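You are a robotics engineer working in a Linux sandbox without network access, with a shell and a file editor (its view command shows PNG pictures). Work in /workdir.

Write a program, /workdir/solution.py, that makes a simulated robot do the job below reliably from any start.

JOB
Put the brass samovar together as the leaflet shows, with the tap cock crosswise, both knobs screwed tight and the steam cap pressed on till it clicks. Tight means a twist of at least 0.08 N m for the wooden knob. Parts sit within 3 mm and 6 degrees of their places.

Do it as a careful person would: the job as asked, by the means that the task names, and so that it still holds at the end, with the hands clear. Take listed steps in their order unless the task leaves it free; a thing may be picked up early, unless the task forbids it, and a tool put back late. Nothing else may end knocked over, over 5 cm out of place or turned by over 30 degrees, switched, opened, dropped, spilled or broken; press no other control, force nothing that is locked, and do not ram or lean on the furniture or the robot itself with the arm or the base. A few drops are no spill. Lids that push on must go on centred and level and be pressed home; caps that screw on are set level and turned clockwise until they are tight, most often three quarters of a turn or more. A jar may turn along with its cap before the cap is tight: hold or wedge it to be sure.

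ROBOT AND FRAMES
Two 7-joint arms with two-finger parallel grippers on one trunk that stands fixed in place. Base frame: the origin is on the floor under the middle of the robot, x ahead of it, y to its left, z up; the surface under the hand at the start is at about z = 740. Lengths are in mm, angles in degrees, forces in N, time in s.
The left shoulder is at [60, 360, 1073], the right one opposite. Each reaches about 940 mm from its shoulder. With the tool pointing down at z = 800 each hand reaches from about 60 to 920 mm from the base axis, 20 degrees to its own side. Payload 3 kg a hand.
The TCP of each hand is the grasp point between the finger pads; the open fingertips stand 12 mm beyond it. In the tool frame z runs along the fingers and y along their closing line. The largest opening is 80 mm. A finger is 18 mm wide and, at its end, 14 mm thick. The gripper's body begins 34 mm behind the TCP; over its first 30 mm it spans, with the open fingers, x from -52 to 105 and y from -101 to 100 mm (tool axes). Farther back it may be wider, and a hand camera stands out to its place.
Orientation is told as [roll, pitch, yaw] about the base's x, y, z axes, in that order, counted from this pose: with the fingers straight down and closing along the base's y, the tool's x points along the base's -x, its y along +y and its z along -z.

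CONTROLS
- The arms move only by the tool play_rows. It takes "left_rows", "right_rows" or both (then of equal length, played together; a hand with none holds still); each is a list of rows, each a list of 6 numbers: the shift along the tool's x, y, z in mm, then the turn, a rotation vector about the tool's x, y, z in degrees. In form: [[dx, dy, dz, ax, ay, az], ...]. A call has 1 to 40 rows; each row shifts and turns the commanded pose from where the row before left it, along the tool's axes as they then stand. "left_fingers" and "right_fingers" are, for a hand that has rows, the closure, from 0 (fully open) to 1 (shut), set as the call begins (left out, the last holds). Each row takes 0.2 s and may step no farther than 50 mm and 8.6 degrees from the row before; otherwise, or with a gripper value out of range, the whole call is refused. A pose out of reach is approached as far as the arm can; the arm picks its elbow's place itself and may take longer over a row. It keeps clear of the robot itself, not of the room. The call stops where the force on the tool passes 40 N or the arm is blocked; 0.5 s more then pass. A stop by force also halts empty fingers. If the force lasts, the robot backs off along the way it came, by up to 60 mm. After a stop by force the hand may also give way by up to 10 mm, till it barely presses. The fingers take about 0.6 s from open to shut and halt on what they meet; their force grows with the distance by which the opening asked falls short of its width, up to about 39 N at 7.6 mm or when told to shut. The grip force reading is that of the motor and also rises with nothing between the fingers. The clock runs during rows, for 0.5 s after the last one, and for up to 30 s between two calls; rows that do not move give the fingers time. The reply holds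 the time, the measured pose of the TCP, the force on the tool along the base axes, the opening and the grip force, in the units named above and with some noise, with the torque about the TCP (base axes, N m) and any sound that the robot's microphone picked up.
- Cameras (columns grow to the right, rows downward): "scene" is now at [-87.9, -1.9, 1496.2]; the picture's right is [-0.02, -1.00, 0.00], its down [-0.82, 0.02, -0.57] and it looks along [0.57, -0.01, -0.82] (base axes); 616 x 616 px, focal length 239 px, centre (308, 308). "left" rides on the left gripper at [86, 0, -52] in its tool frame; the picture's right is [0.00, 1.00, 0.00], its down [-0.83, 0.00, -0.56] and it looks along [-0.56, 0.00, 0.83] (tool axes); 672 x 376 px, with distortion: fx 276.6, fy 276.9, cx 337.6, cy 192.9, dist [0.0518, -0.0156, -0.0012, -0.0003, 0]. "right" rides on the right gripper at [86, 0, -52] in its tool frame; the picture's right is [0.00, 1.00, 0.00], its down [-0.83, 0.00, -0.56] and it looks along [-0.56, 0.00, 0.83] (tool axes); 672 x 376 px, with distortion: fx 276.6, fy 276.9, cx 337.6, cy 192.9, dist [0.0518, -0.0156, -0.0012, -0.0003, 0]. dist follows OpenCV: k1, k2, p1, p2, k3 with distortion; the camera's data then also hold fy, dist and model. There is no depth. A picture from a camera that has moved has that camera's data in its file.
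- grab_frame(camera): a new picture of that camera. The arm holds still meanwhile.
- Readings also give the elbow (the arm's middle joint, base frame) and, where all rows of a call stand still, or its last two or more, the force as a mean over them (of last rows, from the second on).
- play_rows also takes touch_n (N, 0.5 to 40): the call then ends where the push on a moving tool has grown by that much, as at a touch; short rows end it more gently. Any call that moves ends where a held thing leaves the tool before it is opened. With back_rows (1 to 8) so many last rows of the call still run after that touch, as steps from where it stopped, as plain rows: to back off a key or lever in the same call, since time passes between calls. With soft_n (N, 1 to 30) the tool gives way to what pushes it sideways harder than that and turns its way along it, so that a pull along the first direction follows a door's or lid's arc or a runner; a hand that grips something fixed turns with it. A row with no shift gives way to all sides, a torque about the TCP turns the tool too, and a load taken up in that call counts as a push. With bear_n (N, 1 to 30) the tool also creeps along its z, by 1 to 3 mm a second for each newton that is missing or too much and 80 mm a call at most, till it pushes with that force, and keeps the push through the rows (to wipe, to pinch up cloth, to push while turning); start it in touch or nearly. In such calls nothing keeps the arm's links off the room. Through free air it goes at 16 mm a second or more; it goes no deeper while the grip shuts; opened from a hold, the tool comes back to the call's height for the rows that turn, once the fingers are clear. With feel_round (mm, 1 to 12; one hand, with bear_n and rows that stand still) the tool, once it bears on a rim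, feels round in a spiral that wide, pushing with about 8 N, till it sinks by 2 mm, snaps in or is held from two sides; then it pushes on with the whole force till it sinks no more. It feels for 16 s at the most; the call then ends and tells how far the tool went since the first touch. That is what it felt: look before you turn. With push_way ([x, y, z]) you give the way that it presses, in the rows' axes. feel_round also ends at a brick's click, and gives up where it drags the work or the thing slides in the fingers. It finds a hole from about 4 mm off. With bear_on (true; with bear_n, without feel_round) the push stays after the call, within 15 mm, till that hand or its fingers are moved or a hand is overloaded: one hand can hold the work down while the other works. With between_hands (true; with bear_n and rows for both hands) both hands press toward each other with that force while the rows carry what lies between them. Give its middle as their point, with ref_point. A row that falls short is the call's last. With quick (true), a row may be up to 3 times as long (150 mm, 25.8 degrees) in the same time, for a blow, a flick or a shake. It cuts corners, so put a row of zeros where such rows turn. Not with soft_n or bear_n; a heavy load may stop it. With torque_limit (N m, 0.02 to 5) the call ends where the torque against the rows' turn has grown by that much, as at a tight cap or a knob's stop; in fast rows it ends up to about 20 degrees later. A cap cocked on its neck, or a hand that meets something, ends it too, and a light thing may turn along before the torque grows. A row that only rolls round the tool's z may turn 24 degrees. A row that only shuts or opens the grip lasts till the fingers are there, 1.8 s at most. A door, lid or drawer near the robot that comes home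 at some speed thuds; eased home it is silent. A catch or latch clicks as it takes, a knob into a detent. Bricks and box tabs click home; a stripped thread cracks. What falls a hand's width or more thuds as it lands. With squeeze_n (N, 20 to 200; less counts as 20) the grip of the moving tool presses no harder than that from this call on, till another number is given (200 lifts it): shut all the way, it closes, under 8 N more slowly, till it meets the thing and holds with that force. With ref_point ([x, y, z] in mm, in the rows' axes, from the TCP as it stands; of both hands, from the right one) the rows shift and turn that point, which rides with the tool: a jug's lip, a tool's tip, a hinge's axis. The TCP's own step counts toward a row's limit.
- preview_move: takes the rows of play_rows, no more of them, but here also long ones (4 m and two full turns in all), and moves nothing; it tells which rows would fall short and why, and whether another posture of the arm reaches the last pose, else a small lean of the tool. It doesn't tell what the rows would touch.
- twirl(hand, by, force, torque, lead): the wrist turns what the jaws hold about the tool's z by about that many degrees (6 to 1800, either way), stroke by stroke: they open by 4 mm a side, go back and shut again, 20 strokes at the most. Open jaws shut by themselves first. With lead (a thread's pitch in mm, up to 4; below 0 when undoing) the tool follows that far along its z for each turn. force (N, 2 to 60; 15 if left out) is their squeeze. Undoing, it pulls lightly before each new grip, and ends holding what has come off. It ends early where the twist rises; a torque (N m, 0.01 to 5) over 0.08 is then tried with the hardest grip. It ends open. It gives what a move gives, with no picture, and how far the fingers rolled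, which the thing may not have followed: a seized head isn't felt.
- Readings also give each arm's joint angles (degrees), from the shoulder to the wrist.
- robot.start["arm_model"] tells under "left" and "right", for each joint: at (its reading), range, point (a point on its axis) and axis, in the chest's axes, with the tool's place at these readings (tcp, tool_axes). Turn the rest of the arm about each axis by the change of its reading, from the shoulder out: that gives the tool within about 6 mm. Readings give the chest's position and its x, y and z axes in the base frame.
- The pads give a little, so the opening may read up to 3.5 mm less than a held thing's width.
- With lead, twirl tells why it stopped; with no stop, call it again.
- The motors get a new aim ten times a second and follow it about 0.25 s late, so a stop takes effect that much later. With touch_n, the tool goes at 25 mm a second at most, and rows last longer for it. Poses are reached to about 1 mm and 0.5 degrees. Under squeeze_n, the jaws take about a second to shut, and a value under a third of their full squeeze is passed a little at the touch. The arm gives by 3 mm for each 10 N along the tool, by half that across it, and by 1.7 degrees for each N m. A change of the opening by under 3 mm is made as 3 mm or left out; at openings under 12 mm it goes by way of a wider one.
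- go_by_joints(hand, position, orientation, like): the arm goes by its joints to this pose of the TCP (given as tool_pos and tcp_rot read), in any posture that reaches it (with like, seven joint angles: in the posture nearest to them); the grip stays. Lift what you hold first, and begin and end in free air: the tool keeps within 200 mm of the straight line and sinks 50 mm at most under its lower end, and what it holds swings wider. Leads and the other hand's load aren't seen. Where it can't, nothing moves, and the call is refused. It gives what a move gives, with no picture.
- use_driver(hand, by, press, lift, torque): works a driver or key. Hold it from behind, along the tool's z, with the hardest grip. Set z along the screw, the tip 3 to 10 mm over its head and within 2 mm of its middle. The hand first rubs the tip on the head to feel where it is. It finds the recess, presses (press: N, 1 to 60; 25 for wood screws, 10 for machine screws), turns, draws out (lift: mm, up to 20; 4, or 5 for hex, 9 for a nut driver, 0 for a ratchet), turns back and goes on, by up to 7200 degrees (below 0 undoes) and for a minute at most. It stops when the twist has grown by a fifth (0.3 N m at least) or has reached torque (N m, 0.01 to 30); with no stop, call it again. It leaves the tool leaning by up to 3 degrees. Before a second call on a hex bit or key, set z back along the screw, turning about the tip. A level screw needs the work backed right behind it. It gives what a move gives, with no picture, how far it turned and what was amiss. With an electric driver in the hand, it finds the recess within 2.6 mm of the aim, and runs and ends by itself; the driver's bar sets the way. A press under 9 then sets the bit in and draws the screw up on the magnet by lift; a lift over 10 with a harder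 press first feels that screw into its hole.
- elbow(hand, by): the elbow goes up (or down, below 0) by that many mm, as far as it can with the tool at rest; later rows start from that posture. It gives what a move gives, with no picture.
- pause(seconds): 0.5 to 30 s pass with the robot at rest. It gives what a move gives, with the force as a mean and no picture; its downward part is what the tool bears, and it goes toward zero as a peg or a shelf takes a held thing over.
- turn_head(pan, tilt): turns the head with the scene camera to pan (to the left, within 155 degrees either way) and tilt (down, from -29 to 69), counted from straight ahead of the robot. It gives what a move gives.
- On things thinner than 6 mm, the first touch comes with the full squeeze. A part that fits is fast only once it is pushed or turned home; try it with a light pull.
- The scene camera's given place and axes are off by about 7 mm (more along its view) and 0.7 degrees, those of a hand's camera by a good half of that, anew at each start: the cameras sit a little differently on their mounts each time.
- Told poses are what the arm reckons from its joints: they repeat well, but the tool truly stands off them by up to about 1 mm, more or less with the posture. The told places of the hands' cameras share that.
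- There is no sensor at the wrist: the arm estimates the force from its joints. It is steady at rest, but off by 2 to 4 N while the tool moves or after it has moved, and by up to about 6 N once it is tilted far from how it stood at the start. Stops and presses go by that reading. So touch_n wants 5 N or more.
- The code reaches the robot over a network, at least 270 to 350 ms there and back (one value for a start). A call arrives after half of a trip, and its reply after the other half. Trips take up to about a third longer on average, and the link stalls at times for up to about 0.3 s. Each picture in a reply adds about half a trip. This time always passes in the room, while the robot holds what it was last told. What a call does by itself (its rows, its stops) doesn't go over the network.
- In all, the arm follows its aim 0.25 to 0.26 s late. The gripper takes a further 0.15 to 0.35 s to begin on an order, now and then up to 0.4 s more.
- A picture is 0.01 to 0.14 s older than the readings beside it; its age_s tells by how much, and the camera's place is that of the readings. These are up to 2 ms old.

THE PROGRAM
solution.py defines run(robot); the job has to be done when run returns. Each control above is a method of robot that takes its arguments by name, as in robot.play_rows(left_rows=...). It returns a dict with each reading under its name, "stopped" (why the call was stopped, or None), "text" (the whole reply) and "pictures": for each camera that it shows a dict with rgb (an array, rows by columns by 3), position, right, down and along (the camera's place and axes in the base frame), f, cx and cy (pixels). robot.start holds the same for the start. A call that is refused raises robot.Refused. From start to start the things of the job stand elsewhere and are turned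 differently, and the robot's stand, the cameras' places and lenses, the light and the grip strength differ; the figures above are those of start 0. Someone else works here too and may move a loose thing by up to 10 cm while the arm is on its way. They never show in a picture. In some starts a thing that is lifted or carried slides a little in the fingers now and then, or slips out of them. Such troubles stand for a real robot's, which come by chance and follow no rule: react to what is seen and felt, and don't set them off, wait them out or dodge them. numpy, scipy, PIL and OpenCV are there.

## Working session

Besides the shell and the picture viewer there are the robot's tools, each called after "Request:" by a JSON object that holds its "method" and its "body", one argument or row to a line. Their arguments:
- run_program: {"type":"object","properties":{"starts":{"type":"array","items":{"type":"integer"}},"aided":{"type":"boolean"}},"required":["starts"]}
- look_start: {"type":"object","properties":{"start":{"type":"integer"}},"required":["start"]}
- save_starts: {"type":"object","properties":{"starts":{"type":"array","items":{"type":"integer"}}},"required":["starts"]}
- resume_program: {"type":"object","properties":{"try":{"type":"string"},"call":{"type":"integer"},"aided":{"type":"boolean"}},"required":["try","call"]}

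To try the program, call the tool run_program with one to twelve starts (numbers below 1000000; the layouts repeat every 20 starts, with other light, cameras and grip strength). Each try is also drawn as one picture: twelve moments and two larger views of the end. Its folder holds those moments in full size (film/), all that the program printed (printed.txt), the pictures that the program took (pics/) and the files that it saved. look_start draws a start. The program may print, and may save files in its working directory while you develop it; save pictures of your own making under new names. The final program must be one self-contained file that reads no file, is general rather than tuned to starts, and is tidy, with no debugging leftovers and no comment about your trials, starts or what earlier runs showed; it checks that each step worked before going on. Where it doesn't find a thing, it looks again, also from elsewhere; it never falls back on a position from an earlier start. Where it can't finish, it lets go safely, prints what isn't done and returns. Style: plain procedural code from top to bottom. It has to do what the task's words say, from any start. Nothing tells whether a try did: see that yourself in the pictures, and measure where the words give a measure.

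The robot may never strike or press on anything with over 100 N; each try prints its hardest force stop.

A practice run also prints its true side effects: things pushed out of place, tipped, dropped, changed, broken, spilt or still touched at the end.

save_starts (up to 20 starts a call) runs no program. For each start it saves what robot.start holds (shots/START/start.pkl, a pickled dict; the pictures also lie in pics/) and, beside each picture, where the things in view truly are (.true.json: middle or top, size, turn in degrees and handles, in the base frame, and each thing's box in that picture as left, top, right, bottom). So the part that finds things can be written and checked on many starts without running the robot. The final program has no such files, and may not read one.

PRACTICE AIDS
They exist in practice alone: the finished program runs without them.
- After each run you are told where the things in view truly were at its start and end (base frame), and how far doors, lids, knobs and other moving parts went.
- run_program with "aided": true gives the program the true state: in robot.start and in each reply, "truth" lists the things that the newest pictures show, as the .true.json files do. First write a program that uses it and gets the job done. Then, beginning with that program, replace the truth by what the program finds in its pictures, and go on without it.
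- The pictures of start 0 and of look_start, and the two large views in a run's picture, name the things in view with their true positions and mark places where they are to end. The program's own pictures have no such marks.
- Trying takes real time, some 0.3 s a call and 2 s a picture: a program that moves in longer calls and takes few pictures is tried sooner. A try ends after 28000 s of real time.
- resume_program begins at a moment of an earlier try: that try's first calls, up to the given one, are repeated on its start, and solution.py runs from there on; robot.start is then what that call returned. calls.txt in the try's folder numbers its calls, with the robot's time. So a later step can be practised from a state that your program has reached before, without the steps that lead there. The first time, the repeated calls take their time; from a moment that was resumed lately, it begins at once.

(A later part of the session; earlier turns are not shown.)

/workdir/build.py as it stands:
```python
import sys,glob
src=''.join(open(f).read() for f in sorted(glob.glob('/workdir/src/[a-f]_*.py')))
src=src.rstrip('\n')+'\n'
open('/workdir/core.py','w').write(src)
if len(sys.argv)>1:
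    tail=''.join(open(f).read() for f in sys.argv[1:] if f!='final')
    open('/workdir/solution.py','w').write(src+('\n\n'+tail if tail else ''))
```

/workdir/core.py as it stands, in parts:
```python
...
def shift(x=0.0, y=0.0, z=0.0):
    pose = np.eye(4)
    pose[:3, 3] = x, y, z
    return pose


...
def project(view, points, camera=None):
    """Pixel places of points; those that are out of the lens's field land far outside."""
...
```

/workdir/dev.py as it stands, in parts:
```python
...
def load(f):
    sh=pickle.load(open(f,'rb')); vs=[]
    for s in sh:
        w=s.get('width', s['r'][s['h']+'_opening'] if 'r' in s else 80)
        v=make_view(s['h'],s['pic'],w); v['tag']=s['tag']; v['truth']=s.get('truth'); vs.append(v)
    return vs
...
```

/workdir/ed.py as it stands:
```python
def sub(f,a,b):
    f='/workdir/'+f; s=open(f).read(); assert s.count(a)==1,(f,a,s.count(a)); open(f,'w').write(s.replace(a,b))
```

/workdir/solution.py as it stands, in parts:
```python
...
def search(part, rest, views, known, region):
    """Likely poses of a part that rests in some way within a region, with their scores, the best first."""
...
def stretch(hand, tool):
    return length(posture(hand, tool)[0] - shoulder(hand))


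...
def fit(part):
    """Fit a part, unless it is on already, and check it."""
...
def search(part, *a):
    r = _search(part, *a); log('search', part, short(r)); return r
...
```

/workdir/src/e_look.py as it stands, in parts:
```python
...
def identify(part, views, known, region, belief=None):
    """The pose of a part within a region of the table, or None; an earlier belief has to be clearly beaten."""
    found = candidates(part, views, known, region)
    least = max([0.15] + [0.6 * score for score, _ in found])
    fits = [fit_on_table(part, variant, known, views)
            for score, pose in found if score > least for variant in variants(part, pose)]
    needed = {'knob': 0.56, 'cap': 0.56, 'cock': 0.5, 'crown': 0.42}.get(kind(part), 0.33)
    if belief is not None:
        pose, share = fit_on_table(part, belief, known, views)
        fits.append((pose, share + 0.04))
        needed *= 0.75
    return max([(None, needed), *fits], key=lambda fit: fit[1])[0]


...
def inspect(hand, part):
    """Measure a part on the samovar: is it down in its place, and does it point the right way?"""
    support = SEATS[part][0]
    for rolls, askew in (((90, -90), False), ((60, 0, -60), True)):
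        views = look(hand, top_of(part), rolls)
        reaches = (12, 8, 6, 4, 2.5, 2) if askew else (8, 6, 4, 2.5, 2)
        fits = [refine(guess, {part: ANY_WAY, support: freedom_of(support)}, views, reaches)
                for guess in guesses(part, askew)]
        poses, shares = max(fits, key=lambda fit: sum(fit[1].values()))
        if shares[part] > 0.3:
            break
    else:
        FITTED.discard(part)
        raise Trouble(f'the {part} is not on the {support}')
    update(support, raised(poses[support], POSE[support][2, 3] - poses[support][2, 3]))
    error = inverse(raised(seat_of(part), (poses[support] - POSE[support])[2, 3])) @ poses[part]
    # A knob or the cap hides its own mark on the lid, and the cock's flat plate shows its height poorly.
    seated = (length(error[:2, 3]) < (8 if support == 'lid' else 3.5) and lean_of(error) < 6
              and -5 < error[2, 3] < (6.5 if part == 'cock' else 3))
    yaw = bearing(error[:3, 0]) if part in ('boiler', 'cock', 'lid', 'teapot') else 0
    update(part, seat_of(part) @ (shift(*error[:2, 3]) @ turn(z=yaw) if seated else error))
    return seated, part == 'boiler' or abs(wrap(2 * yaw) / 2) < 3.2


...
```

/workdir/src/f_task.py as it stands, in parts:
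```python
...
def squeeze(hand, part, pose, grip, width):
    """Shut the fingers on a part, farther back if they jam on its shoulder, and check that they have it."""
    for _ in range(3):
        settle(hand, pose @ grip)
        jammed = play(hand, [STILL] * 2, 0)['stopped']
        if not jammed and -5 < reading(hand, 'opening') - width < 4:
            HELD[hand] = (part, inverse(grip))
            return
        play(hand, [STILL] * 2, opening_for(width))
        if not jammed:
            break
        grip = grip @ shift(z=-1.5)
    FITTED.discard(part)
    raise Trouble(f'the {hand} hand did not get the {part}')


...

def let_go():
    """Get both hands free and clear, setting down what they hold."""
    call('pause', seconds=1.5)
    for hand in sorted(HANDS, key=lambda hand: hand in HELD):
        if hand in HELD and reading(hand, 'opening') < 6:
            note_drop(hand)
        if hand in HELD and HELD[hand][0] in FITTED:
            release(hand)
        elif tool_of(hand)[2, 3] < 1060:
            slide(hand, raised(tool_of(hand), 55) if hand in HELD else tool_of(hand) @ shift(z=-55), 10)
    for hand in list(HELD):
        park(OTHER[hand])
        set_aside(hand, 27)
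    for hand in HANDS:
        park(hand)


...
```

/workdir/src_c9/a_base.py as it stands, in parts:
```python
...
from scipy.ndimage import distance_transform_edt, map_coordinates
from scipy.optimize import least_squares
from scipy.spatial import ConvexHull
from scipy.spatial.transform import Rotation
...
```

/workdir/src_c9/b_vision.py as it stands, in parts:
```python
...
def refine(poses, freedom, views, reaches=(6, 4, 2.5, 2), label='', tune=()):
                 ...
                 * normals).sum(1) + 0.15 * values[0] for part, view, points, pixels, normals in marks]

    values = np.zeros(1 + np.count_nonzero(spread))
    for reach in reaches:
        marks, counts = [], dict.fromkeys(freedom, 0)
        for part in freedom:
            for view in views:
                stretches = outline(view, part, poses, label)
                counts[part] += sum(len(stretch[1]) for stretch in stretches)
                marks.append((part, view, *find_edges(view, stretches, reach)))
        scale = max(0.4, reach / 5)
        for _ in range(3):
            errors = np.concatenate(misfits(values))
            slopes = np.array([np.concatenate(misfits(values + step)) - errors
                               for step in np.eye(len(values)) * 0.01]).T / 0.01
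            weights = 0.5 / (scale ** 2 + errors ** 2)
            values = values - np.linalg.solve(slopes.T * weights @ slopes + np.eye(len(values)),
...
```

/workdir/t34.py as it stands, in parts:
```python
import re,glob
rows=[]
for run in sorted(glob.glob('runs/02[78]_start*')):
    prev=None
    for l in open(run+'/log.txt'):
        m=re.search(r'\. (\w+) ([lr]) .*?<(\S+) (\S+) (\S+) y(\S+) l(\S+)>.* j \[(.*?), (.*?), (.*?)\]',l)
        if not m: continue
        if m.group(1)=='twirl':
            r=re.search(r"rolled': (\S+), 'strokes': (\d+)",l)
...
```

```bash
cd /workdir && python3 - <<'E'
from ed import sub
sub('src/f_task.py','''    try:
        let_go()
    except Exception as trouble:
        print(trouble)
    undone''','''    for _ in range(3):
        try:
            let_go()
            break
        except Exception as trouble:
            print(trouble)
    undone''')
E
python3 build.py final && cat > lint.py <<'E'
import ast,re,builtins
s=open('/workdir/solution.py').read(); t=ast.parse(s)
print('lines',s.count('\n'),'long',[(i+1,len(l)) for i,l in enumerate(s.split('\n')) if len(l)>120],'trailing',[i+1 for i,l in enumerate(s.split('\n')) if l!=l.rstrip()])
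top=set()
for n in t.body:
    if isinstance(n,(ast.FunctionDef,ast.ClassDef)): 
        if n.name in top: print('dup',n.name)
        top.add(n.name)
    elif isinstance(n,ast.Assign): top|={x.id for y in n.targets for x in ast.walk(y) if isinstance(x,ast.Name)}
    elif isinstance(n,(ast.Import,ast.ImportFrom)): top|={a.asname or a.name for a in n.names}
loads={x.id for x in ast.walk(t) if isinstance(x,ast.Name) and isinstance(x.ctx,ast.Load)}
print('unused top',top-loads)
for f in t.body:
    if isinstance(f,ast.FunctionDef):
        st={x.id for x in ast.walk(f) if isinstance(x,ast.Name) and isinstance(x.ctx,ast.Store)}|{a.arg for x in ast.walk(f) if isinstance(x,ast.arguments) for a in x.args+x.kwonlyargs+[y for y in (x.vararg,x.kwarg) if y]}|{x.name for x in ast.walk(f) if isinstance(x,(ast.FunctionDef,ast.ExceptHandler)) and x is not f and x.name}
        ld={x.id for x in ast.walk(f) if isinstance(x,ast.Name) and isinstance(x.ctx,ast.Load)}
        if st-ld-{'_'}: print('unused local',f.name,st-ld-{'_'})
        if ld-st-top-set(dir(builtins)): print('undefined',f.name,ld-st-top-set(dir(builtins)))
        if (st&top): print('shadows',f.name,st&top)
print([ (i+1,l) for i,l in enumerate(s.split('\n')) if re.search(r'open\(|pickle|truth|debug|print\(',l)])
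print('blank runs',[m.start() for m in re.finditer(r'\n{4,}',s)], [s[:m.start()].count('\n') for m in re.finditer(r'[^\n]\n\n?(def |# -----)',s)])
E
python3 lint.py
```

```text
lines 1783 long [] trailing []
unused top {'run', 'least_squares'}
shadows refine {'stretch'}
shadows identify {'fit'}
shadows inspect {'fit'}
[(1772, '            print(trouble)'), (1781, '            print(trouble)'), (1783, "    print('not done: ' + ', '.join(undone) if undone else 'the samovar is put together')")]
blank runs [] [36, 99, 241, 243, 362, 468, 641, 763, 887, 1375, 1698]
```

```bash
cd /workdir && python3 - <<'E'
from ed import sub
sub('src/a_base.py','from scipy.optimize import least_squares\n','')
sub('src/b_vision.py','sum(len(stretch[1]) for stretch in stretches)','sum(len(points) for _, points, _, _ in stretches)')
sub('src/e_look.py','key=lambda fit: fit[1])[0]','key=lambda option: option[1])[0]')
sub('src/e_look.py','key=lambda fit: sum(fit[1].values()))','key=lambda option: sum(option[1].values()))')
E
python3 build.py final; python3 lint.py; for n in 36 99 241 243 362 468 641 763 887 1375 1698; do sed -n "$((n-1)),$((n+3))p" solution.py | cut -c1-90; echo "~~~"; done
```

```text
lines 1782 long [] trailing []
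unused top {'run'}
[(1771, '            print(trouble)'), (1780, '            print(trouble)'), (1782, "    print('not done: ' + ', '.join(undone) if undone else 'the samovar is put together')")]
blank runs [] [35, 98, 240, 242, 361, 467, 640, 762, 886, 1374, 1697]

# ---------------------------------------------------------------- geometry

def shift(x=0.0, y=0.0, z=0.0):
    pose = np.eye(4)
~~~

# ---------------------------------------------------------------- the parts' shapes

def block(xs, ys, zs):
    return np.array([(x, y, z) for x in xs for y in ys for z in zs], float)
~~~
def resting(rest, x, y, yaw):
    return shift(x, y, TABLE) @ turn(z=yaw) @ rest

# ---------------------------------------------------------------- pictures

~~~

# ---------------------------------------------------------------- pictures

def ramp(values, low, high):
    return np.clip((values - low) / (high - low), 0, 1)
~~~

# ---------------------------------------------------------------- fitting shapes to edges

def outline(view, part, poses, label):
    """The stretches of a part's outline that can be seen, piece by piece."""
~~~

# ---------------------------------------------------------------- finding parts by colour

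def free_pixels(view, poses):
    return 1 - cover(view, pieces_of(poses) + view['fingers'], 3)
~~~

# ---------------------------------------------------------------- moving

def call(control, **arguments):
    reply = getattr(LINK['robot'], control)(**arguments)
~~~

# ---------------------------------------------------------------- what is in the way

def carried(part):
    """Is a part in a hand, or fitted on one that is?"""
~~~

# ---------------------------------------------------------------- choosing grips and plac

def side_grip(rest, height, yaw, tilt):
    """The tool pose on a lying part, at some height of its axis, with the fingertips off 
~~~

# ---------------------------------------------------------------- taking and setting down

def squeeze(hand, part, pose, grip, width):
    """Shut the fingers on a part, farther back if they jam on its shoulder, and check tha
~~~

# ---------------------------------------------------------------- the job

def prepare_site():
    """Stand the foot where both arms reach it, with room all round."""
~~~
```

```bash
cd /workdir && python3 - <<'E'
from ed import sub
sub('build.py',"src=src.rstrip('\\n')+'\\n'","import re\nsrc=re.sub(r'\\n+(# -----)',r'\\n\\n\\n\\1',src).rstrip('\\n')+'\\n'")
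E
python3 build.py final; python3 lint.py | head -3; python3 -c "import solution; print('ok')"; tail -32 solution.py; cp -r src src_c11; cp solution.py final_v1.py
```

```text
lines 1783 long [] trailing []
unused top {'run'}
[(1772, '            print(trouble)'), (1781, '            print(trouble)'), (1783, "    print('not done: ' + ', '.join(undone) if undone else 'the samovar is put together')")]
ok
        park(OTHER[hand])
        set_aside(hand, 27)
    for hand in HANDS:
        park(hand)


def run(robot):
    LINK.update(robot=robot, readings=robot.start, heard='')
    ROOM['clutter'] = np.zeros((0, 4))
    # Screwing and pressing can turn the lid and the cock, so these two are checked again.
    STEPS[:] = ['grate', 'boiler', 'cock', 'lid', 'knob 1', 'knob 2', 'cap', 'lid', 'cock',
                'crown', 'teapot', 'teapot lid', 'cock']
    troubles = []
    while STEPS and len(troubles) < 24:
        try:
            if troubles:
                let_go()
            take_stock()
            assemble()
        except Exception as trouble:
            print(trouble)
            troubles.append(str(trouble))
            if troubles[-5:].count(str(trouble)) == 5:
                break
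    for _ in range(3):
        try:
            let_go()
            break
        except Exception as trouble:
            print(trouble)
    undone = [part for part in SEATS if part in STEPS or part in FAULTY]
    print('not done: ' + ', '.join(undone) if undone else 'the samovar is put together')
```

Request:
{"method": "run_program", "body": {
  "starts": [304,306,307,310,314,316,317,319,320,321,332,328]
}}

```text
start 304: the program ran to its end; ended at 1464 s after 446 calls; force stops 0; side effects: none; picture: runs/033_start304/film.png
truly, at the start (base frame, mm): samovar foot middle [555.0, 36.0, 771.0], turned 170.0 degrees; fire grate middle [495.0, 243.0, 753.0], turned 90.0 degrees; samovar boiler middle [700.0, 287.0, 824.0], turned -86.0 degrees; tap cock middle [515.0, 153.0, 769.0], turned 86.0 degrees; samovar lid middle [680.0, -321.0, 754.0], turned -86.0 degrees; samovar crown middle [634.0, -168.0, 760.0], turned -55.0 degrees; small teapot middle [496.0, -454.0, 776.0], turned -152.0 degrees; small teapot lid middle [717.0, -494.0, 755.0], turned 155.0 degrees; wooden knob middle [698.0, -10.0, 751.0], turned -160.0 degrees; wooden knob middle [681.0, -55.0, 751.0], turned 0.0 degrees; steam cap middle [458.0, 142.0, 748.0], turned 179.0 degrees; leaflet middle [940.0, -293.0, 873.0], turned -103.0 degrees
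truly, at the end (base frame, mm): samovar foot middle [640.0, 0.0, 771.0], turned 169.0 degrees; samovar boiler middle [601.0, -2.0, 878.0], turned -87.0 degrees; tap cock middle [519.0, -6.0, 855.0], turned 94.0 degrees; samovar lid middle [640.0, 0.0, 927.0], turned -89.0 degrees; samovar crown middle [640.0, 0.0, 962.0], turned -92.0 degrees; small teapot middle [640.0, 4.0, 1008.0], turned -87.0 degrees; small teapot lid middle [640.0, 0.0, 1052.0], turned 128.0 degrees; wooden knob middle [640.0, 58.0, 942.0], turned -25.0 degrees; wooden knob middle [641.0, -58.0, 942.0], turned -98.0 degrees; steam cap middle [696.0, 0.0, 936.0], turned -47.0 degrees
the samovar is put together

start 306: the program ran to its end; ended at 2105 s after 681 calls; force stops 0; side effects: none; picture: runs/033_start306/film.png
truly, at the start (base frame, mm): samovar foot middle [630.0, 214.0, 771.0], turned -43.0 degrees; fire grate middle [479.0, 271.0, 753.0], turned -80.0 degrees; samovar boiler middle [692.0, 525.0, 824.0], turned -154.0 degrees; tap cock middle [386.0, 436.0, 769.0], turned 70.0 degrees; samovar lid middle [542.0, 11.0, 754.0], turned 93.0 degrees; samovar crown middle [655.0, -350.0, 760.0], turned -174.0 degrees; small teapot middle [441.0, -318.0, 776.0], turned 148.0 degrees; small teapot lid middle [624.0, -145.0, 755.0], turned 129.0 degrees; wooden knob middle [379.0, 94.0, 751.0], turned -38.0 degrees; wooden knob middle [395.0, -16.0, 751.0], turned 57.0 degrees; steam cap middle [491.0, 408.0, 748.0], turned -15.0 degrees; leaflet middle [857.0, -153.0, 873.0], turned -82.0 degrees
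truly, at the end (base frame, mm): samovar foot middle [641.0, -1.0, 771.0], turned -43.0 degrees; samovar boiler middle [601.0, -2.0, 878.0], turned -88.0 degrees; tap cock middle [519.0, -5.0, 855.0], turned 91.0 degrees; samovar lid middle [642.0, -1.0, 927.0], turned -88.0 degrees; samovar crown middle [640.0, -1.0, 962.0], turned -167.0 degrees; small teapot middle [640.0, 3.0, 1008.0], turned -88.0 degrees; small teapot lid middle [640.0, -1.0, 1052.0], turned 101.0 degrees; wooden knob middle [639.0, 57.0, 942.0], turned 125.0 degrees; wooden knob middle [644.0, -59.0, 942.0], turned 51.0 degrees
the cock is not on the boiler
the right hand was stopped on its way (stopped in row 4 (right hand): the held thing left the tool; the commanded pose is now the measured one)
the samovar is put together

start 307: the program ran to its end; ended at 1858 s after 619 calls; force stops 0; side effects: none; picture: runs/033_start307/film.png
truly, at the start (base frame, mm): samovar foot middle [621.0, 104.0, 771.0], turned -80.0 degrees; fire grate middle [329.0, 418.0, 753.0], turned -108.0 degrees; samovar boiler middle [510.0, 332.0, 824.0], turned -92.0 degrees; tap cock middle [501.0, 564.0, 769.0], turned -170.0 degrees; samovar lid middle [656.0, -276.0, 754.0], turned 1.0 degrees; samovar crown middle [411.0, -62.0, 760.0], turned -10.0 degrees; small teapot middle [444.0, -395.0, 776.0], turned -120.0 degrees; small teapot lid middle [419.0, -197.0, 755.0], turned 66.0 degrees; wooden knob middle [533.0, -14.0, 751.0], turned 108.0 degrees; wooden knob middle [585.0, -42.0, 751.0], turned 45.0 degrees; steam cap middle [410.0, 84.0, 748.0], turned -176.0 degrees; leaflet middle [861.0, -170.0, 873.0], turned -92.0 degrees
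truly, at the end (base frame, mm): samovar foot middle [640.0, -1.0, 771.0], turned -79.0 degrees; samovar boiler middle [601.0, -1.0, 878.0], turned -90.0 degrees; tap cock middle [518.0, -2.0, 855.0], turned 89.0 degrees; samovar lid middle [640.0, -2.0, 927.0], turned -91.0 degrees; samovar crown middle [640.0, -2.0, 962.0], turned -11.0 degrees; small teapot middle [639.0, 1.0, 1008.0], turned -89.0 degrees; small teapot lid middle [639.0, -3.0, 1052.0], turned 36.0 degrees; wooden knob middle [640.0, 56.0, 942.0], turned -127.0 degrees; wooden knob middle [639.0, -60.0, 942.0], turned -27.0 degrees
the tap is not to be seen
the left hand was stopped (stopped in row 4 (left hand): the held thing left the tool; the commanded pose is now the measured one)
the samovar is put together

start 310: the program ran to its end; ended at 1623 s after 496 calls; force stops 0; side effects: none; picture: runs/033_start310/film.png
truly, at the start (base frame, mm): samovar foot middle [793.0, 136.0, 771.0], turned -126.0 degrees; fire grate middle [443.0, 160.0, 753.0], turned -91.0 degrees; samovar boiler middle [744.0, 438.0, 824.0], turned 96.0 degrees; tap cock middle [555.0, 115.0, 769.0], turned 70.0 degrees; samovar lid middle [577.0, -61.0, 754.0], turned -30.0 degrees; samovar crown middle [561.0, -353.0, 760.0], turned -120.0 degrees; small teapot middle [428.0, -307.0, 776.0], turned 64.0 degrees; small teapot lid middle [789.0, -319.0, 755.0], turned -17.0 degrees; wooden knob middle [551.0, -235.0, 751.0], turned -50.0 degrees; wooden knob middle [661.0, 189.0, 751.0], turned -131.0 degrees; steam cap middle [548.0, 312.0, 748.0], turned -28.0 degrees; leaflet middle [973.0, -195.0, 873.0], turned -93.0 degrees
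truly, at the end (base frame, mm): samovar foot middle [621.0, 19.0, 771.0], turned -157.0 degrees; samovar boiler middle [582.0, 18.0, 878.0], turned -89.0 degrees; tap cock middle [500.0, 16.0, 855.0], turned -88.0 degrees; samovar lid middle [623.0, 18.0, 927.0], turned -88.0 degrees; samovar crown middle [623.0, 19.0, 962.0], turned -85.0 degrees; small teapot middle [624.0, 21.0, 1008.0], turned -88.0 degrees; small teapot lid middle [624.0, 18.0, 1052.0], turned -45.0 degrees; wooden knob middle [625.0, -39.0, 942.0], turned -75.0 degrees; wooden knob middle [621.0, 76.0, 942.0], turned -2.0 degrees
the samovar is put together

start 314: the program ran to its end; ended at 1937 s after 610 calls; force stops 0; side effects: none; picture: runs/033_start314/film.png
truly, at the start (base frame, mm): samovar foot middle [702.0, 154.0, 771.0], turned -170.0 degrees; fire grate middle [502.0, 241.0, 753.0], turned 59.0 degrees; samovar boiler middle [777.0, 441.0, 824.0], turned 124.0 degrees; tap cock middle [495.0, 520.0, 769.0], turned 166.0 degrees; samovar lid middle [674.0, -86.0, 754.0], turned 100.0 degrees; samovar crown middle [482.0, 72.0, 760.0], turned 98.0 degrees; small teapot middle [484.0, -273.0, 776.0], turned -73.0 degrees; small teapot lid middle [619.0, -296.0, 755.0], turned -161.0 degrees; wooden knob middle [537.0, -60.0, 751.0], turned 80.0 degrees; wooden knob middle [425.0, 234.0, 751.0], turned 36.0 degrees; steam cap middle [570.0, 396.0, 748.0], turned -160.0 degrees
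truly, at the end (base frame, mm): samovar foot middle [620.0, -41.0, 771.0], turned 160.0 degrees; samovar boiler middle [581.0, -42.0, 878.0], turned -89.0 degrees; tap cock middle [499.0, -44.0, 855.0], turned -92.0 degrees; samovar lid middle [622.0, -42.0, 927.0], turned -90.0 degrees; samovar crown middle [621.0, -42.0, 962.0], turned 84.0 degrees; small teapot middle [620.0, -40.0, 1008.0], turned -89.0 degrees; small teapot lid middle [621.0, -43.0, 1052.0], turned 170.0 degrees; wooden knob middle [621.0, -100.0, 942.0], turned -38.0 degrees; wooden knob middle [622.0, 16.0, 942.0], turned 63.0 degrees
the knob 2 is no longer where it was seen
the left hand was stopped on its way (stopped in row 6 (left hand): the held thing left the tool; the commanded pose is now the measured one)
the left hand was stopped (stopped in row 4 (left hand): the held thing left the tool; the commanded pose is now the measured one)
the left hand was stopped on its way (stopped in row 4 (left hand): the held thing left the tool; the commanded pose is now the measured one)
the samovar is put together

start 316: the program ran to its end; ended at 1537 s after 473 calls; force stops 0; side effects: none; picture: runs/033_start316/film.png
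truly, at the start (base frame, mm): samovar foot middle [712.0, 80.0, 771.0], turned 71.0 degrees; fire grate middle [552.0, 8.0, 753.0], turned -6.0 degrees; samovar boiler middle [770.0, 324.0, 824.0], turned 91.0 degrees; tap cock middle [416.0, 434.0, 769.0], turned 43.0 degrees; samovar lid middle [708.0, -125.0, 754.0], turned -4.0 degrees; samovar crown middle [478.0, -113.0, 760.0], turned -94.0 degrees; small teapot middle [532.0, -364.0, 776.0], turned 146.0 degrees; small teapot lid middle [707.0, -377.0, 755.0], turned -81.0 degrees; wooden knob middle [418.0, 77.0, 751.0], turned -64.0 degrees; wooden knob middle [423.0, -206.0, 751.0], turned -152.0 degrees; steam cap middle [570.0, -157.0, 748.0], turned 55.0 degrees; leaflet middle [918.0, -238.0, 873.0], turned -90.0 degrees
truly, at the end (base frame, mm): samovar foot middle [601.0, 19.0, 771.0], turned 42.0 degrees; samovar boiler middle [562.0, 19.0, 878.0], turned -90.0 degrees; tap cock middle [480.0, 19.0, 855.0], turned 88.0 degrees; samovar lid middle [601.0, 19.0, 927.0], turned -90.0 degrees; samovar crown middle [602.0, 19.0, 962.0], turned -93.0 degrees; small teapot middle [601.0, 21.0, 1008.0], turned -90.0 degrees; small teapot lid middle [602.0, 17.0, 1052.0], turned -111.0 degrees; wooden knob middle [601.0, -39.0, 942.0], turned 1.0 degrees; wooden knob middle [601.0, 77.0, 942.0], turned 9.0 degrees
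the samovar is put together

start 317: the program ran to its end; ended at 1544 s after 472 calls; force stops 0; side effects: none; picture: runs/033_start317/film.png
truly, at the start (base frame, mm): samovar foot middle [784.0, 10.0, 771.0], turned 166.0 degrees; fire grate middle [505.0, -99.0, 753.0], turned -124.0 degrees; samovar boiler middle [737.0, 249.0, 824.0], turned 7.0 degrees; tap cock middle [548.0, 176.0, 769.0], turned 168.0 degrees; samovar lid middle [765.0, -191.0, 754.0], turned -103.0 degrees; samovar crown middle [612.0, -504.0, 760.0], turned 172.0 degrees; small teapot middle [781.0, -483.0, 776.0], turned -17.0 degrees; small teapot lid middle [538.0, -323.0, 755.0], turned 74.0 degrees; wooden knob middle [575.0, -217.0, 751.0], turned -115.0 degrees; wooden knob middle [502.0, -245.0, 751.0], turned -137.0 degrees; steam cap middle [537.0, 232.0, 748.0], turned 153.0 degrees
truly, at the end (base frame, mm): samovar foot middle [641.0, -1.0, 771.0], turned 136.0 degrees; samovar boiler middle [602.0, -2.0, 878.0], turned -88.0 degrees; tap cock middle [520.0, -5.0, 855.0], turned 92.0 degrees; samovar lid middle [642.0, 0.0, 927.0], turned -88.0 degrees; samovar crown middle [642.0, -1.0, 962.0], turned 169.0 degrees; small teapot middle [642.0, 3.0, 1008.0], turned -89.0 degrees; small teapot lid middle [642.0, -1.0, 1052.0], turned 45.0 degrees; wooden knob middle [640.0, 58.0, 942.0], turned -37.0 degrees; wooden knob middle [645.0, -58.0, 942.0], turned -27.0 degrees
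the samovar is put together

start 319: the program ran to its end; ended at 1582 s after 503 calls; force stops 0; side effects: none; picture: runs/033_start319/film.png
truly, at the start (base frame, mm): samovar foot middle [630.0, 94.0, 771.0], turned -10.0 degrees; fire grate middle [404.0, 221.0, 753.0], turned -23.0 degrees; samovar boiler middle [784.0, 344.0, 824.0], turned 98.0 degrees; tap cock middle [486.0, 502.0, 769.0], turned -119.0 degrees; samovar lid middle [666.0, -154.0, 754.0], turned 177.0 degrees; samovar crown middle [517.0, -36.0, 760.0], turned 99.0 degrees; small teapot middle [436.0, -232.0, 776.0], turned 119.0 degrees; small teapot lid middle [586.0, -321.0, 755.0], turned 127.0 degrees; wooden knob middle [541.0, -138.0, 751.0], turned -123.0 degrees; wooden knob middle [482.0, 70.0, 751.0], turned 175.0 degrees; leaflet middle [878.0, -135.0, 873.0], turned -91.0 degrees
truly, at the end (base frame, mm): samovar foot middle [581.0, 1.0, 771.0], turned -41.0 degrees; samovar boiler middle [542.0, 0.0, 878.0], turned -89.0 degrees; tap cock middle [460.0, -1.0, 855.0], turned -90.0 degrees; samovar lid middle [582.0, 0.0, 927.0], turned -90.0 degrees; samovar crown middle [582.0, 0.0, 962.0], turned 101.0 degrees; small teapot middle [582.0, 2.0, 1008.0], turned -90.0 degrees; small teapot lid middle [582.0, -1.0, 1052.0], turned 96.0 degrees; wooden knob middle [582.0, 58.0, 942.0], turned -37.0 degrees; wooden knob middle [583.0, -58.0, 942.0], turned -14.0 degrees; steam cap middle [638.0, 0.0, 936.0], turned 52.0 degrees
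the samovar is put together

start 320: the program ran to its end; ended at 1615 s after 499 calls; force stops 0; side effects: none; picture: runs/033_start320/film.png
truly, at the start (base frame, mm): samovar foot middle [729.0, 130.0, 771.0], turned -100.0 degrees; fire grate middle [490.0, 236.0, 753.0], turned 172.0 degrees; samovar boiler middle [723.0, 478.0, 824.0], turned -147.0 degrees; tap cock middle [450.0, 130.0, 769.0], turned -25.0 degrees; samovar lid middle [683.0, -153.0, 754.0], turned -3.0 degrees; samovar crown middle [539.0, 109.0, 760.0], turned 60.0 degrees; small teapot middle [555.0, -382.0, 776.0], turned 58.0 degrees; small teapot lid middle [685.0, -399.0, 755.0], turned -121.0 degrees; wooden knob middle [619.0, 240.0, 751.0], turned 30.0 degrees; wooden knob middle [748.0, 16.0, 751.0], turned 44.0 degrees; steam cap middle [407.0, 392.0, 748.0], turned 132.0 degrees
truly, at the end (base frame, mm): samovar foot middle [581.0, -1.0, 771.0], turned -131.0 degrees; samovar boiler middle [542.0, -7.0, 878.0], turned -81.0 degrees; tap cock middle [461.0, -19.0, 855.0], turned -80.0 degrees; samovar lid middle [580.0, -2.0, 927.0], turned -82.0 degrees; samovar crown middle [582.0, -2.0, 962.0], turned 99.0 degrees; small teapot middle [581.0, 2.0, 1008.0], turned -81.0 degrees; small teapot lid middle [582.0, -1.0, 1052.0], turned -127.0 degrees; wooden knob middle [572.0, 55.0, 942.0], turned -19.0 degrees; wooden knob middle [589.0, -59.0, 942.0], turned -20.0 degrees; steam cap middle [636.0, 6.0, 936.0], turned 1.0 degrees
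the samovar is put together

start 321: the program ran to its end; ended at 1877 s after 591 calls; force stops 0; side effects: none; picture: runs/033_start321/film.png
truly, at the start (base frame, mm): samovar foot middle [683.0, 185.0, 771.0], turned -78.0 degrees; fire grate middle [409.0, 247.0, 753.0], turned -98.0 degrees; samovar boiler middle [595.0, 399.0, 824.0], turned 0.0 degrees; tap cock middle [560.0, 208.0, 769.0], turned -22.0 degrees; samovar lid middle [639.0, -93.0, 754.0], turned -28.0 degrees; samovar crown middle [405.0, -229.0, 760.0], turned 45.0 degrees; small teapot middle [543.0, -286.0, 776.0], turned -76.0 degrees; small teapot lid middle [474.0, -94.0, 755.0], turned 53.0 degrees; wooden knob middle [552.0, 119.0, 751.0], turned 126.0 degrees; wooden knob middle [474.0, 110.0, 751.0], turned 162.0 degrees; steam cap middle [442.0, 422.0, 748.0], turned -25.0 degrees; leaflet middle [889.0, -39.0, 873.0], turned -93.0 degrees
truly, at the end (base frame, mm): samovar foot middle [641.0, 0.0, 771.0], turned -79.0 degrees; samovar boiler middle [602.0, -3.0, 878.0], turned -87.0 degrees; tap cock middle [520.0, -6.0, 855.0], turned 93.0 degrees; samovar lid middle [642.0, -1.0, 927.0], turned -90.0 degrees; samovar crown middle [642.0, -1.0, 962.0], turned 32.0 degrees; small teapot middle [642.0, 3.0, 1008.0], turned -87.0 degrees; small teapot lid middle [642.0, -1.0, 1052.0], turned 56.0 degrees; wooden knob middle [642.0, 57.0, 942.0], turned 100.0 degrees; wooden knob middle [643.0, -59.0, 942.0], turned 55.0 degrees; steam cap middle [698.0, -1.0, 936.0], turned -14.0 degrees
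the left hand was stopped (stopped in row 4 (left hand): the held thing left the tool; the commanded pose is now the measured one)
the knob 2 has slipped from the left hand
the samovar is put together

start 332: the program ran to its end; ended at 1660 s after 534 calls; force stops 0; side effects: none; picture: runs/033_start332/film.png
truly, at the start (base frame, mm): samovar foot middle [736.0, -18.0, 771.0], turned -104.0 degrees; fire grate middle [557.0, 188.0, 753.0], turned 4.0 degrees; samovar boiler middle [876.0, 272.0, 824.0], turned 54.0 degrees; tap cock middle [494.0, 279.0, 769.0], turned -22.0 degrees; samovar lid middle [701.0, -229.0, 754.0], turned -174.0 degrees; samovar crown middle [495.0, -273.0, 760.0], turned -134.0 degrees; small teapot middle [510.0, -457.0, 776.0], turned 156.0 degrees; small teapot lid middle [699.0, -381.0, 755.0], turned 29.0 degrees; wooden knob middle [826.0, -170.0, 751.0], turned -46.0 degrees; wooden knob middle [528.0, -354.0, 751.0], turned 151.0 degrees; steam cap middle [642.0, 327.0, 748.0], turned -148.0 degrees
truly, at the end (base frame, mm): samovar foot middle [600.0, -21.0, 771.0], turned -133.0 degrees; samovar boiler middle [560.0, -21.0, 878.0], turned -90.0 degrees; tap cock middle [478.0, -21.0, 855.0], turned -88.0 degrees; samovar lid middle [600.0, -21.0, 927.0], turned -90.0 degrees; samovar crown middle [600.0, -21.0, 962.0], turned -127.0 degrees; small teapot middle [599.0, -18.0, 1008.0], turned -90.0 degrees; small teapot lid middle [600.0, -22.0, 1052.0], turned 29.0 degrees; wooden knob middle [600.0, -79.0, 942.0], turned -60.0 degrees; wooden knob middle [599.0, 37.0, 942.0], turned -56.0 degrees
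the right hand was stopped (stopped in row 4 (right hand): the held thing left the tool; the commanded pose is now the measured one)
the samovar is put together

start 328: the program ran to its end; ended at 1588 s after 482 calls; force stops 0; side effects: none; picture: runs/033_start328/film.png
truly, at the start (base frame, mm): samovar foot middle [677.0, 80.0, 771.0], turned 60.0 degrees; fire grate middle [460.0, 424.0, 753.0], turned -98.0 degrees; samovar boiler middle [823.0, 346.0, 824.0], turned -94.0 degrees; tap cock middle [511.0, 291.0, 769.0], turned -24.0 degrees; samovar lid middle [669.0, -130.0, 754.0], turned -179.0 degrees; samovar crown middle [521.0, 40.0, 760.0], turned 110.0 degrees; small teapot middle [577.0, -331.0, 776.0], turned -138.0 degrees; small teapot lid middle [743.0, -356.0, 755.0], turned 116.0 degrees; wooden knob middle [821.0, -110.0, 751.0], turned -50.0 degrees; wooden knob middle [510.0, -39.0, 751.0], turned -125.0 degrees; steam cap middle [574.0, 367.0, 748.0], turned 5.0 degrees
truly, at the end (base frame, mm): samovar foot middle [580.0, -1.0, 771.0], turned 30.0 degrees; samovar boiler middle [541.0, -2.0, 878.0], turned -88.0 degrees; tap cock middle [459.0, -5.0, 855.0], turned -88.0 degrees; samovar lid middle [582.0, -1.0, 927.0], turned -88.0 degrees; samovar crown middle [580.0, -1.0, 962.0], turned 97.0 degrees; small teapot middle [580.0, 2.0, 1008.0], turned -88.0 degrees; small teapot lid middle [580.0, -1.0, 1052.0], turned 88.0 degrees; wooden knob middle [584.0, -59.0, 942.0], turned -110.0 degrees; wooden knob middle [580.0, 57.0, 942.0], turned -21.0 degrees; steam cap middle [638.0, 1.0, 936.0], turned -6.0 degrees
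the samovar is put together
```

```bash
cd /workdir && cmp solution.py final_v1.py && cmp solution.py runs/033_start304/solution.py && echo same; ls runs/033_start306; ls runs/033_start306/pics | wc -l; ls runs/033_start306/film; sed -n 1,6p runs/033_start306/calls.txt | cut -c1-260; grep -n -m4 twirl runs/033_start306/calls.txt | cut -c1-300; grep -n -m4 bear_n runs/033_start306/calls.txt | cut -c1-300; cat runs/033_start306/printed.txt
```

```text
same
calls.txt
film
film.png
pics
printed.txt
solution.py
350
00_0s.png
01_66s.png
02_132s.png
03_195s.png
04_309s.png
05_437s.png
06_681s.png
07_1009s.png
08_1249s.png
09_1487s.png
10_1843s.png
11_2105s.png
1 4.2 s play_rows
2 6.7 s play_rows
3 7.1 s grab_frame
4 9.6 s play_rows
5 10.0 s grab_frame
6 12.9 s play_rows
273:273 740.4 s twirl
276:276 771.1 s twirl
278:278 809.1 s twirl
281:281 840.2 s twirl
the cock is not on the boiler
the right hand was stopped on its way (stopped in row 4 (right hand): the held thing left the tool; the commanded pose is now the measured one)
the samovar is put together
```

```bash
cd /workdir && cat > chk.py <<'E'
# crops of the grate (last look before the boiler goes on) and of the cap (a look after the crown is on)
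import sys,json,glob,os,cv2,numpy as np
from core import project,shift
def cam(f):
    j=json.load(open(f[:-4]+'.json')); T=shift(*j['position']); T[:3,:3]=np.array([j['right'],j['down'],j['along']]).T
    return j,T
def crop(f,p,size,txt):
    j,T=cam(f); uv=project({'picture':j},np.array(p,float),T); im=cv2.imread(f)
    c=cv2.resize(cv2.getRectSubPix(im,(size,size),tuple(map(float,uv))),(200,200),interpolation=cv2.INTER_CUBIC); c=cv2.rotate(c,cv2.ROTATE_180)
    cv2.putText(c,txt,(3,14),0,0.45,(0,255,255),1); return c
tiles=[]
for a in sys.argv[2:]:
    s,x,y=a.split(','); x,y=float(x),float(y)
    fs=sorted((f for f in glob.glob(f'runs/{sys.argv[1]}_start{s}/pics/*.png') if 'scene' not in f and not os.path.basename(f).startswith('000')),key=lambda f:int(os.path.basename(f).split('_')[0]))
    P=np.array([cam(f)[0]['position'] for f in fs]); near=np.abs(np.hypot(P[:,0]-x,P[:,1]-y)-86.4)<8
    g=[f for f,n,p in zip(fs,near,P) if n and p[2]<940]
    c=[f for f,n,p in zip(fs,near,P) if n and 1095<p[2]<1112]
    tiles.append(np.hstack([crop(g[-1],(x,y,795),230,s+' grate'),crop(c[-1],(x+30,y,930),250,s+' lid'),crop(c[-2],(x+56,y,932),70,s+' cap')]))
while len(tiles)%3: tiles.append(tiles[0]*0)
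cv2.imwrite('/tmp/m.png',np.vstack([np.hstack(tiles[i:i+3]) for i in range(0,len(tiles),3)]))
E
python3 chk.py 033 304,640,0 306,641,-1 307,640,-1 310,621,19 314,620,-41 316,601,19 317,641,-1 319,581,1 320,581,-1 321,641,0 332,600,-21 328,580,-1
```

```text
(no output)
```

View /tmp/m.png

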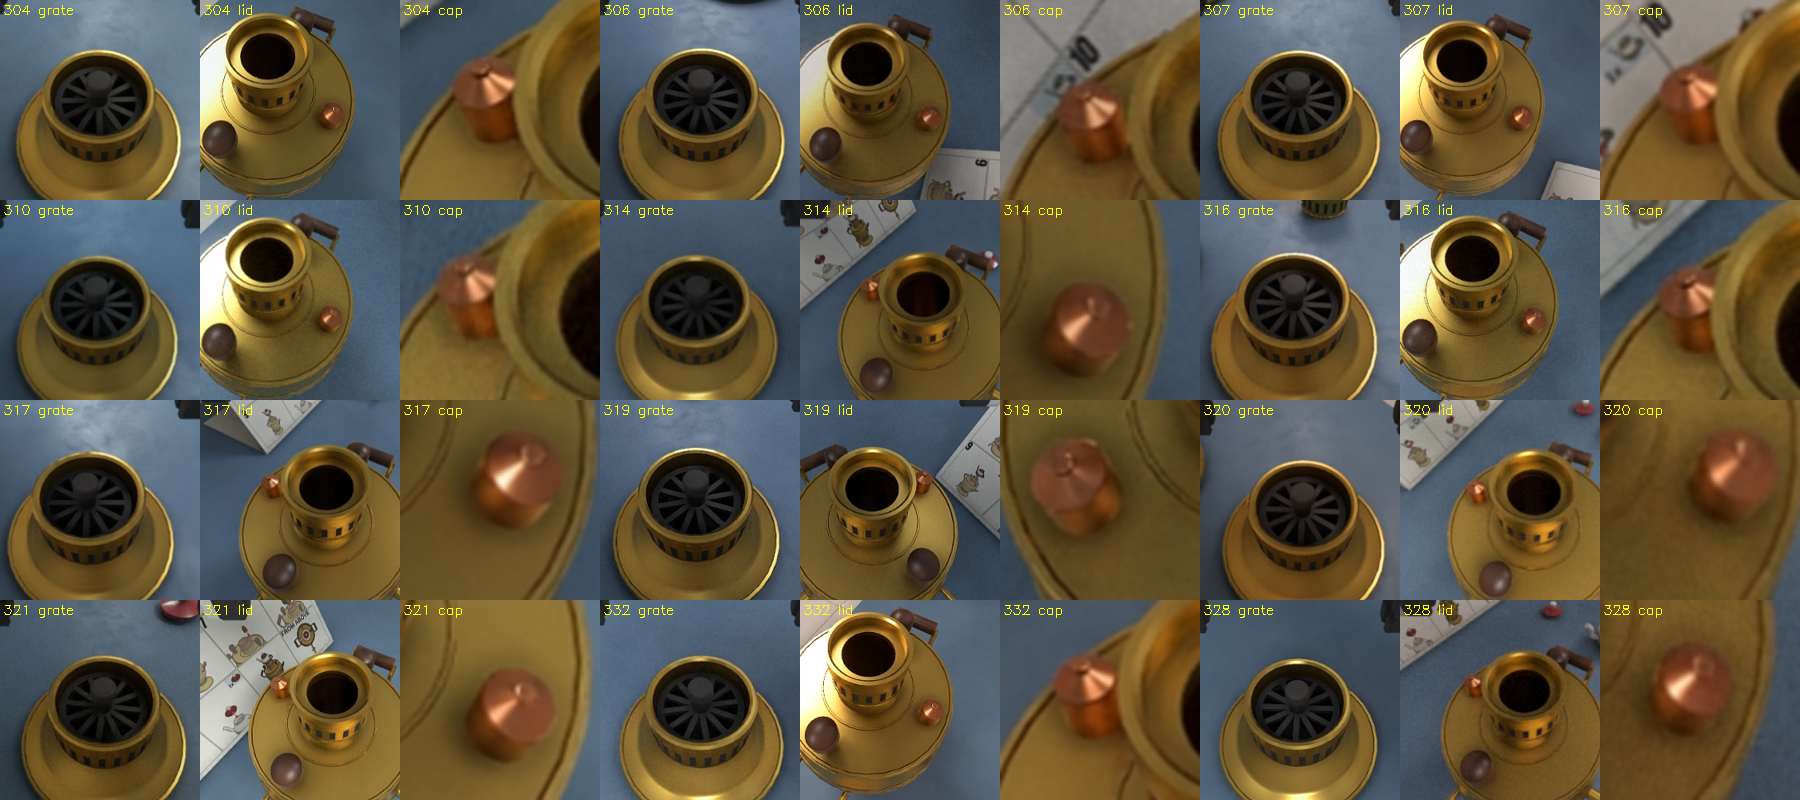

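```bash
cd /workdir && for s in 306 307; do echo $s; grep -n -E "pause|elbow|go_by" runs/033_start$s/calls.txt | cut -d: -f2 | tr '\n' ';'; echo; grep twirl runs/033_start$s/calls.txt | cut -d' ' -f1 | tr '\n' ' '; echo; done; python3 - <<'E'
import glob,os,json
for s in (306,307):
    P=[int(l.split()[0]) for l in open(f'/workdir/runs/033_start{s}/calls.txt') if 'pause' in l][0]
    fs=sorted(glob.glob(f'/workdir/runs/033_start{s}/pics/*.png'),key=lambda f:int(os.path.basename(f).split('_')[0]))
    print(s,P,[(os.path.basename(f),[round(v) for v in json.load(open(f[:-4]+'.json'))['position']]) for f in fs if P-45<int(os.path.basename(f).split('_')[0])<P+3])
E
```

```text
306
27 80.9 s elbow;33 95.3 s elbow;56 173.6 s elbow;84 247.8 s elbow;151 419.9 s elbow;331 1038.7 s elbow;338 1059.0 s elbow;344 1081.7 s go_by_joints;353 1108.8 s elbow;355 1115.0 s elbow;442 1488.5 s elbow;450 1512.2 s elbow;488 1617.5 s pause;491 1626.1 s elbow;522 1697.7 s pause;555 1784.1 s elbow;607 1917.5 s elbow;680 2100.2 s pause;
273 276 278 281 284 287 289 390 393 396 399 402 405 
307
27 81.9 s elbow;45 133.4 s elbow;63 182.7 s elbow;76 217.2 s elbow;97 271.9 s elbow;134 361.5 s elbow;194 489.0 s pause;217 536.8 s elbow;234 592.6 s pause;287 729.6 s elbow;318 792.9 s elbow;449 1452.8 s elbow;508 1577.1 s elbow;613 1838.5 s elbow;618 1853.3 s pause;
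360 364 366 369 371 374 399 401 403 405 409 412 
306 488 [('462_left.png', [676, 134, 1080]), ('464_left.png', [596, -18, 1080]), ('466_left.png', [502, 323, 878]), ('469_left.png', [482, 494, 878]), ('471_left.png', [394, 434, 861]), ('480_right.png', [456, -400, 913]), ('482_right.png', [541, -451, 863])]
307 194 [('161_left.png', [596, -73, 925]), ('165_left.png', [686, 73, 924]), ('167_left.png', [554, 417, 1030]), ('169_left.png', [543, 245, 1029]), ('172_left.png', [554, 417, 1000]), ('186_left.png', [686, 74, 1084]), ('188_left.png', [595, -73, 1084]), ('190_left.png', [465, -68, 1014]), ('192_left.png', [571, 68, 1014]), ('195_left.png', [461, 643, 920])]
```

```bash
cd /workdir && cat > pic_at.py <<'E'
import glob,os,json,sys,cv2,numpy as np
run,a,b=sys.argv[1],int(sys.argv[2]),int(sys.argv[3])
G=[int(l.split()[0]) for l in open(f'runs/{run}/calls.txt') if 'grab_frame' in l]
fs=sorted((f for f in glob.glob(f'runs/{run}/pics/*.png') if not os.path.basename(f).startswith('000')),key=lambda f:int(os.path.basename(f).split('_')[0]))
print(len(G),len(fs))
ims=[]
for g,f in zip(G,fs[-len(G):]):
    if a<=g<=b:
        print(g,os.path.basename(f),[round(v) for v in json.load(open(f[:-4]+'.json'))['position']])
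        im=cv2.rotate(cv2.imread(f),cv2.ROTATE_180); cv2.putText(im,str(g),(3,18),0,0.6,(0,255,255),2); ims.append(im)
while len(ims)%3: ims.append(ims[0]*0)
cv2.imwrite(sys.argv[4] if len(sys.argv)>4 else '/tmp/m.png',np.vstack([np.hstack(ims[i:i+3]) for i in range(0,len(ims),3)]))
E
python3 pic_at.py 033_start306 455 487 /tmp/m.png; python3 pic_at.py 033_start307 180 193 /tmp/m2.png; sed -n 455,490p runs/033_start306/calls.txt | tr '\n' ';'
```

```text
172 172
470 525_left.png [739, 78, 1069]
472 527_left.png [654, -73, 1069]
475 531_right.png [686, -73, 1080]
477 533_right.png [596, 73, 1080]
479 535_right.png [466, 62, 1021]
481 537_right.png [572, -75, 1021]
483 539_right.png [530, -92, 1021]
485 541_right.png [450, -60, 1021]
487 543_right.png [439, 26, 1022]
151 151
184 218_left.png [420, -1, 910]
186 220_left.png [420, -1, 900]
188 222_left.png [418, -1, 894]
193 228_left.png [416, 0, 910]
455 1522.1 s play_rows;456 1523.8 s play_rows;457 1525.5 s play_rows;458 1531.6 s play_rows;459 1534.2 s play_rows;460 1535.5 s play_rows;461 1539.0 s play_rows;462 1541.8 s play_rows;463 1544.7 s play_rows;464 1546.2 s play_rows;465 1547.7 s play_rows;466 1548.9 s play_rows;467 1551.0 s play_rows;468 1552.8 s play_rows;469 1556.6 s play_rows;470 1556.9 s grab_frame;471 1562.8 s play_rows;472 1563.2 s grab_frame;473 1570.3 s play_rows;474 1575.2 s play_rows;475 1575.6 s grab_frame;476 1581.5 s play_rows;477 1581.8 s grab_frame;478 1585.4 s play_rows;479 1585.7 s grab_frame;480 1591.6 s play_rows;481 1591.9 s grab_frame;482 1594.8 s play_rows;483 1595.2 s grab_frame;484 1598.0 s play_rows;485 1598.4 s grab_frame;486 1601.2 s play_rows;487 1601.6 s grab_frame;488 1617.5 s pause;489 1619.7 s play_rows;490 1624.2 s play_rows;
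```

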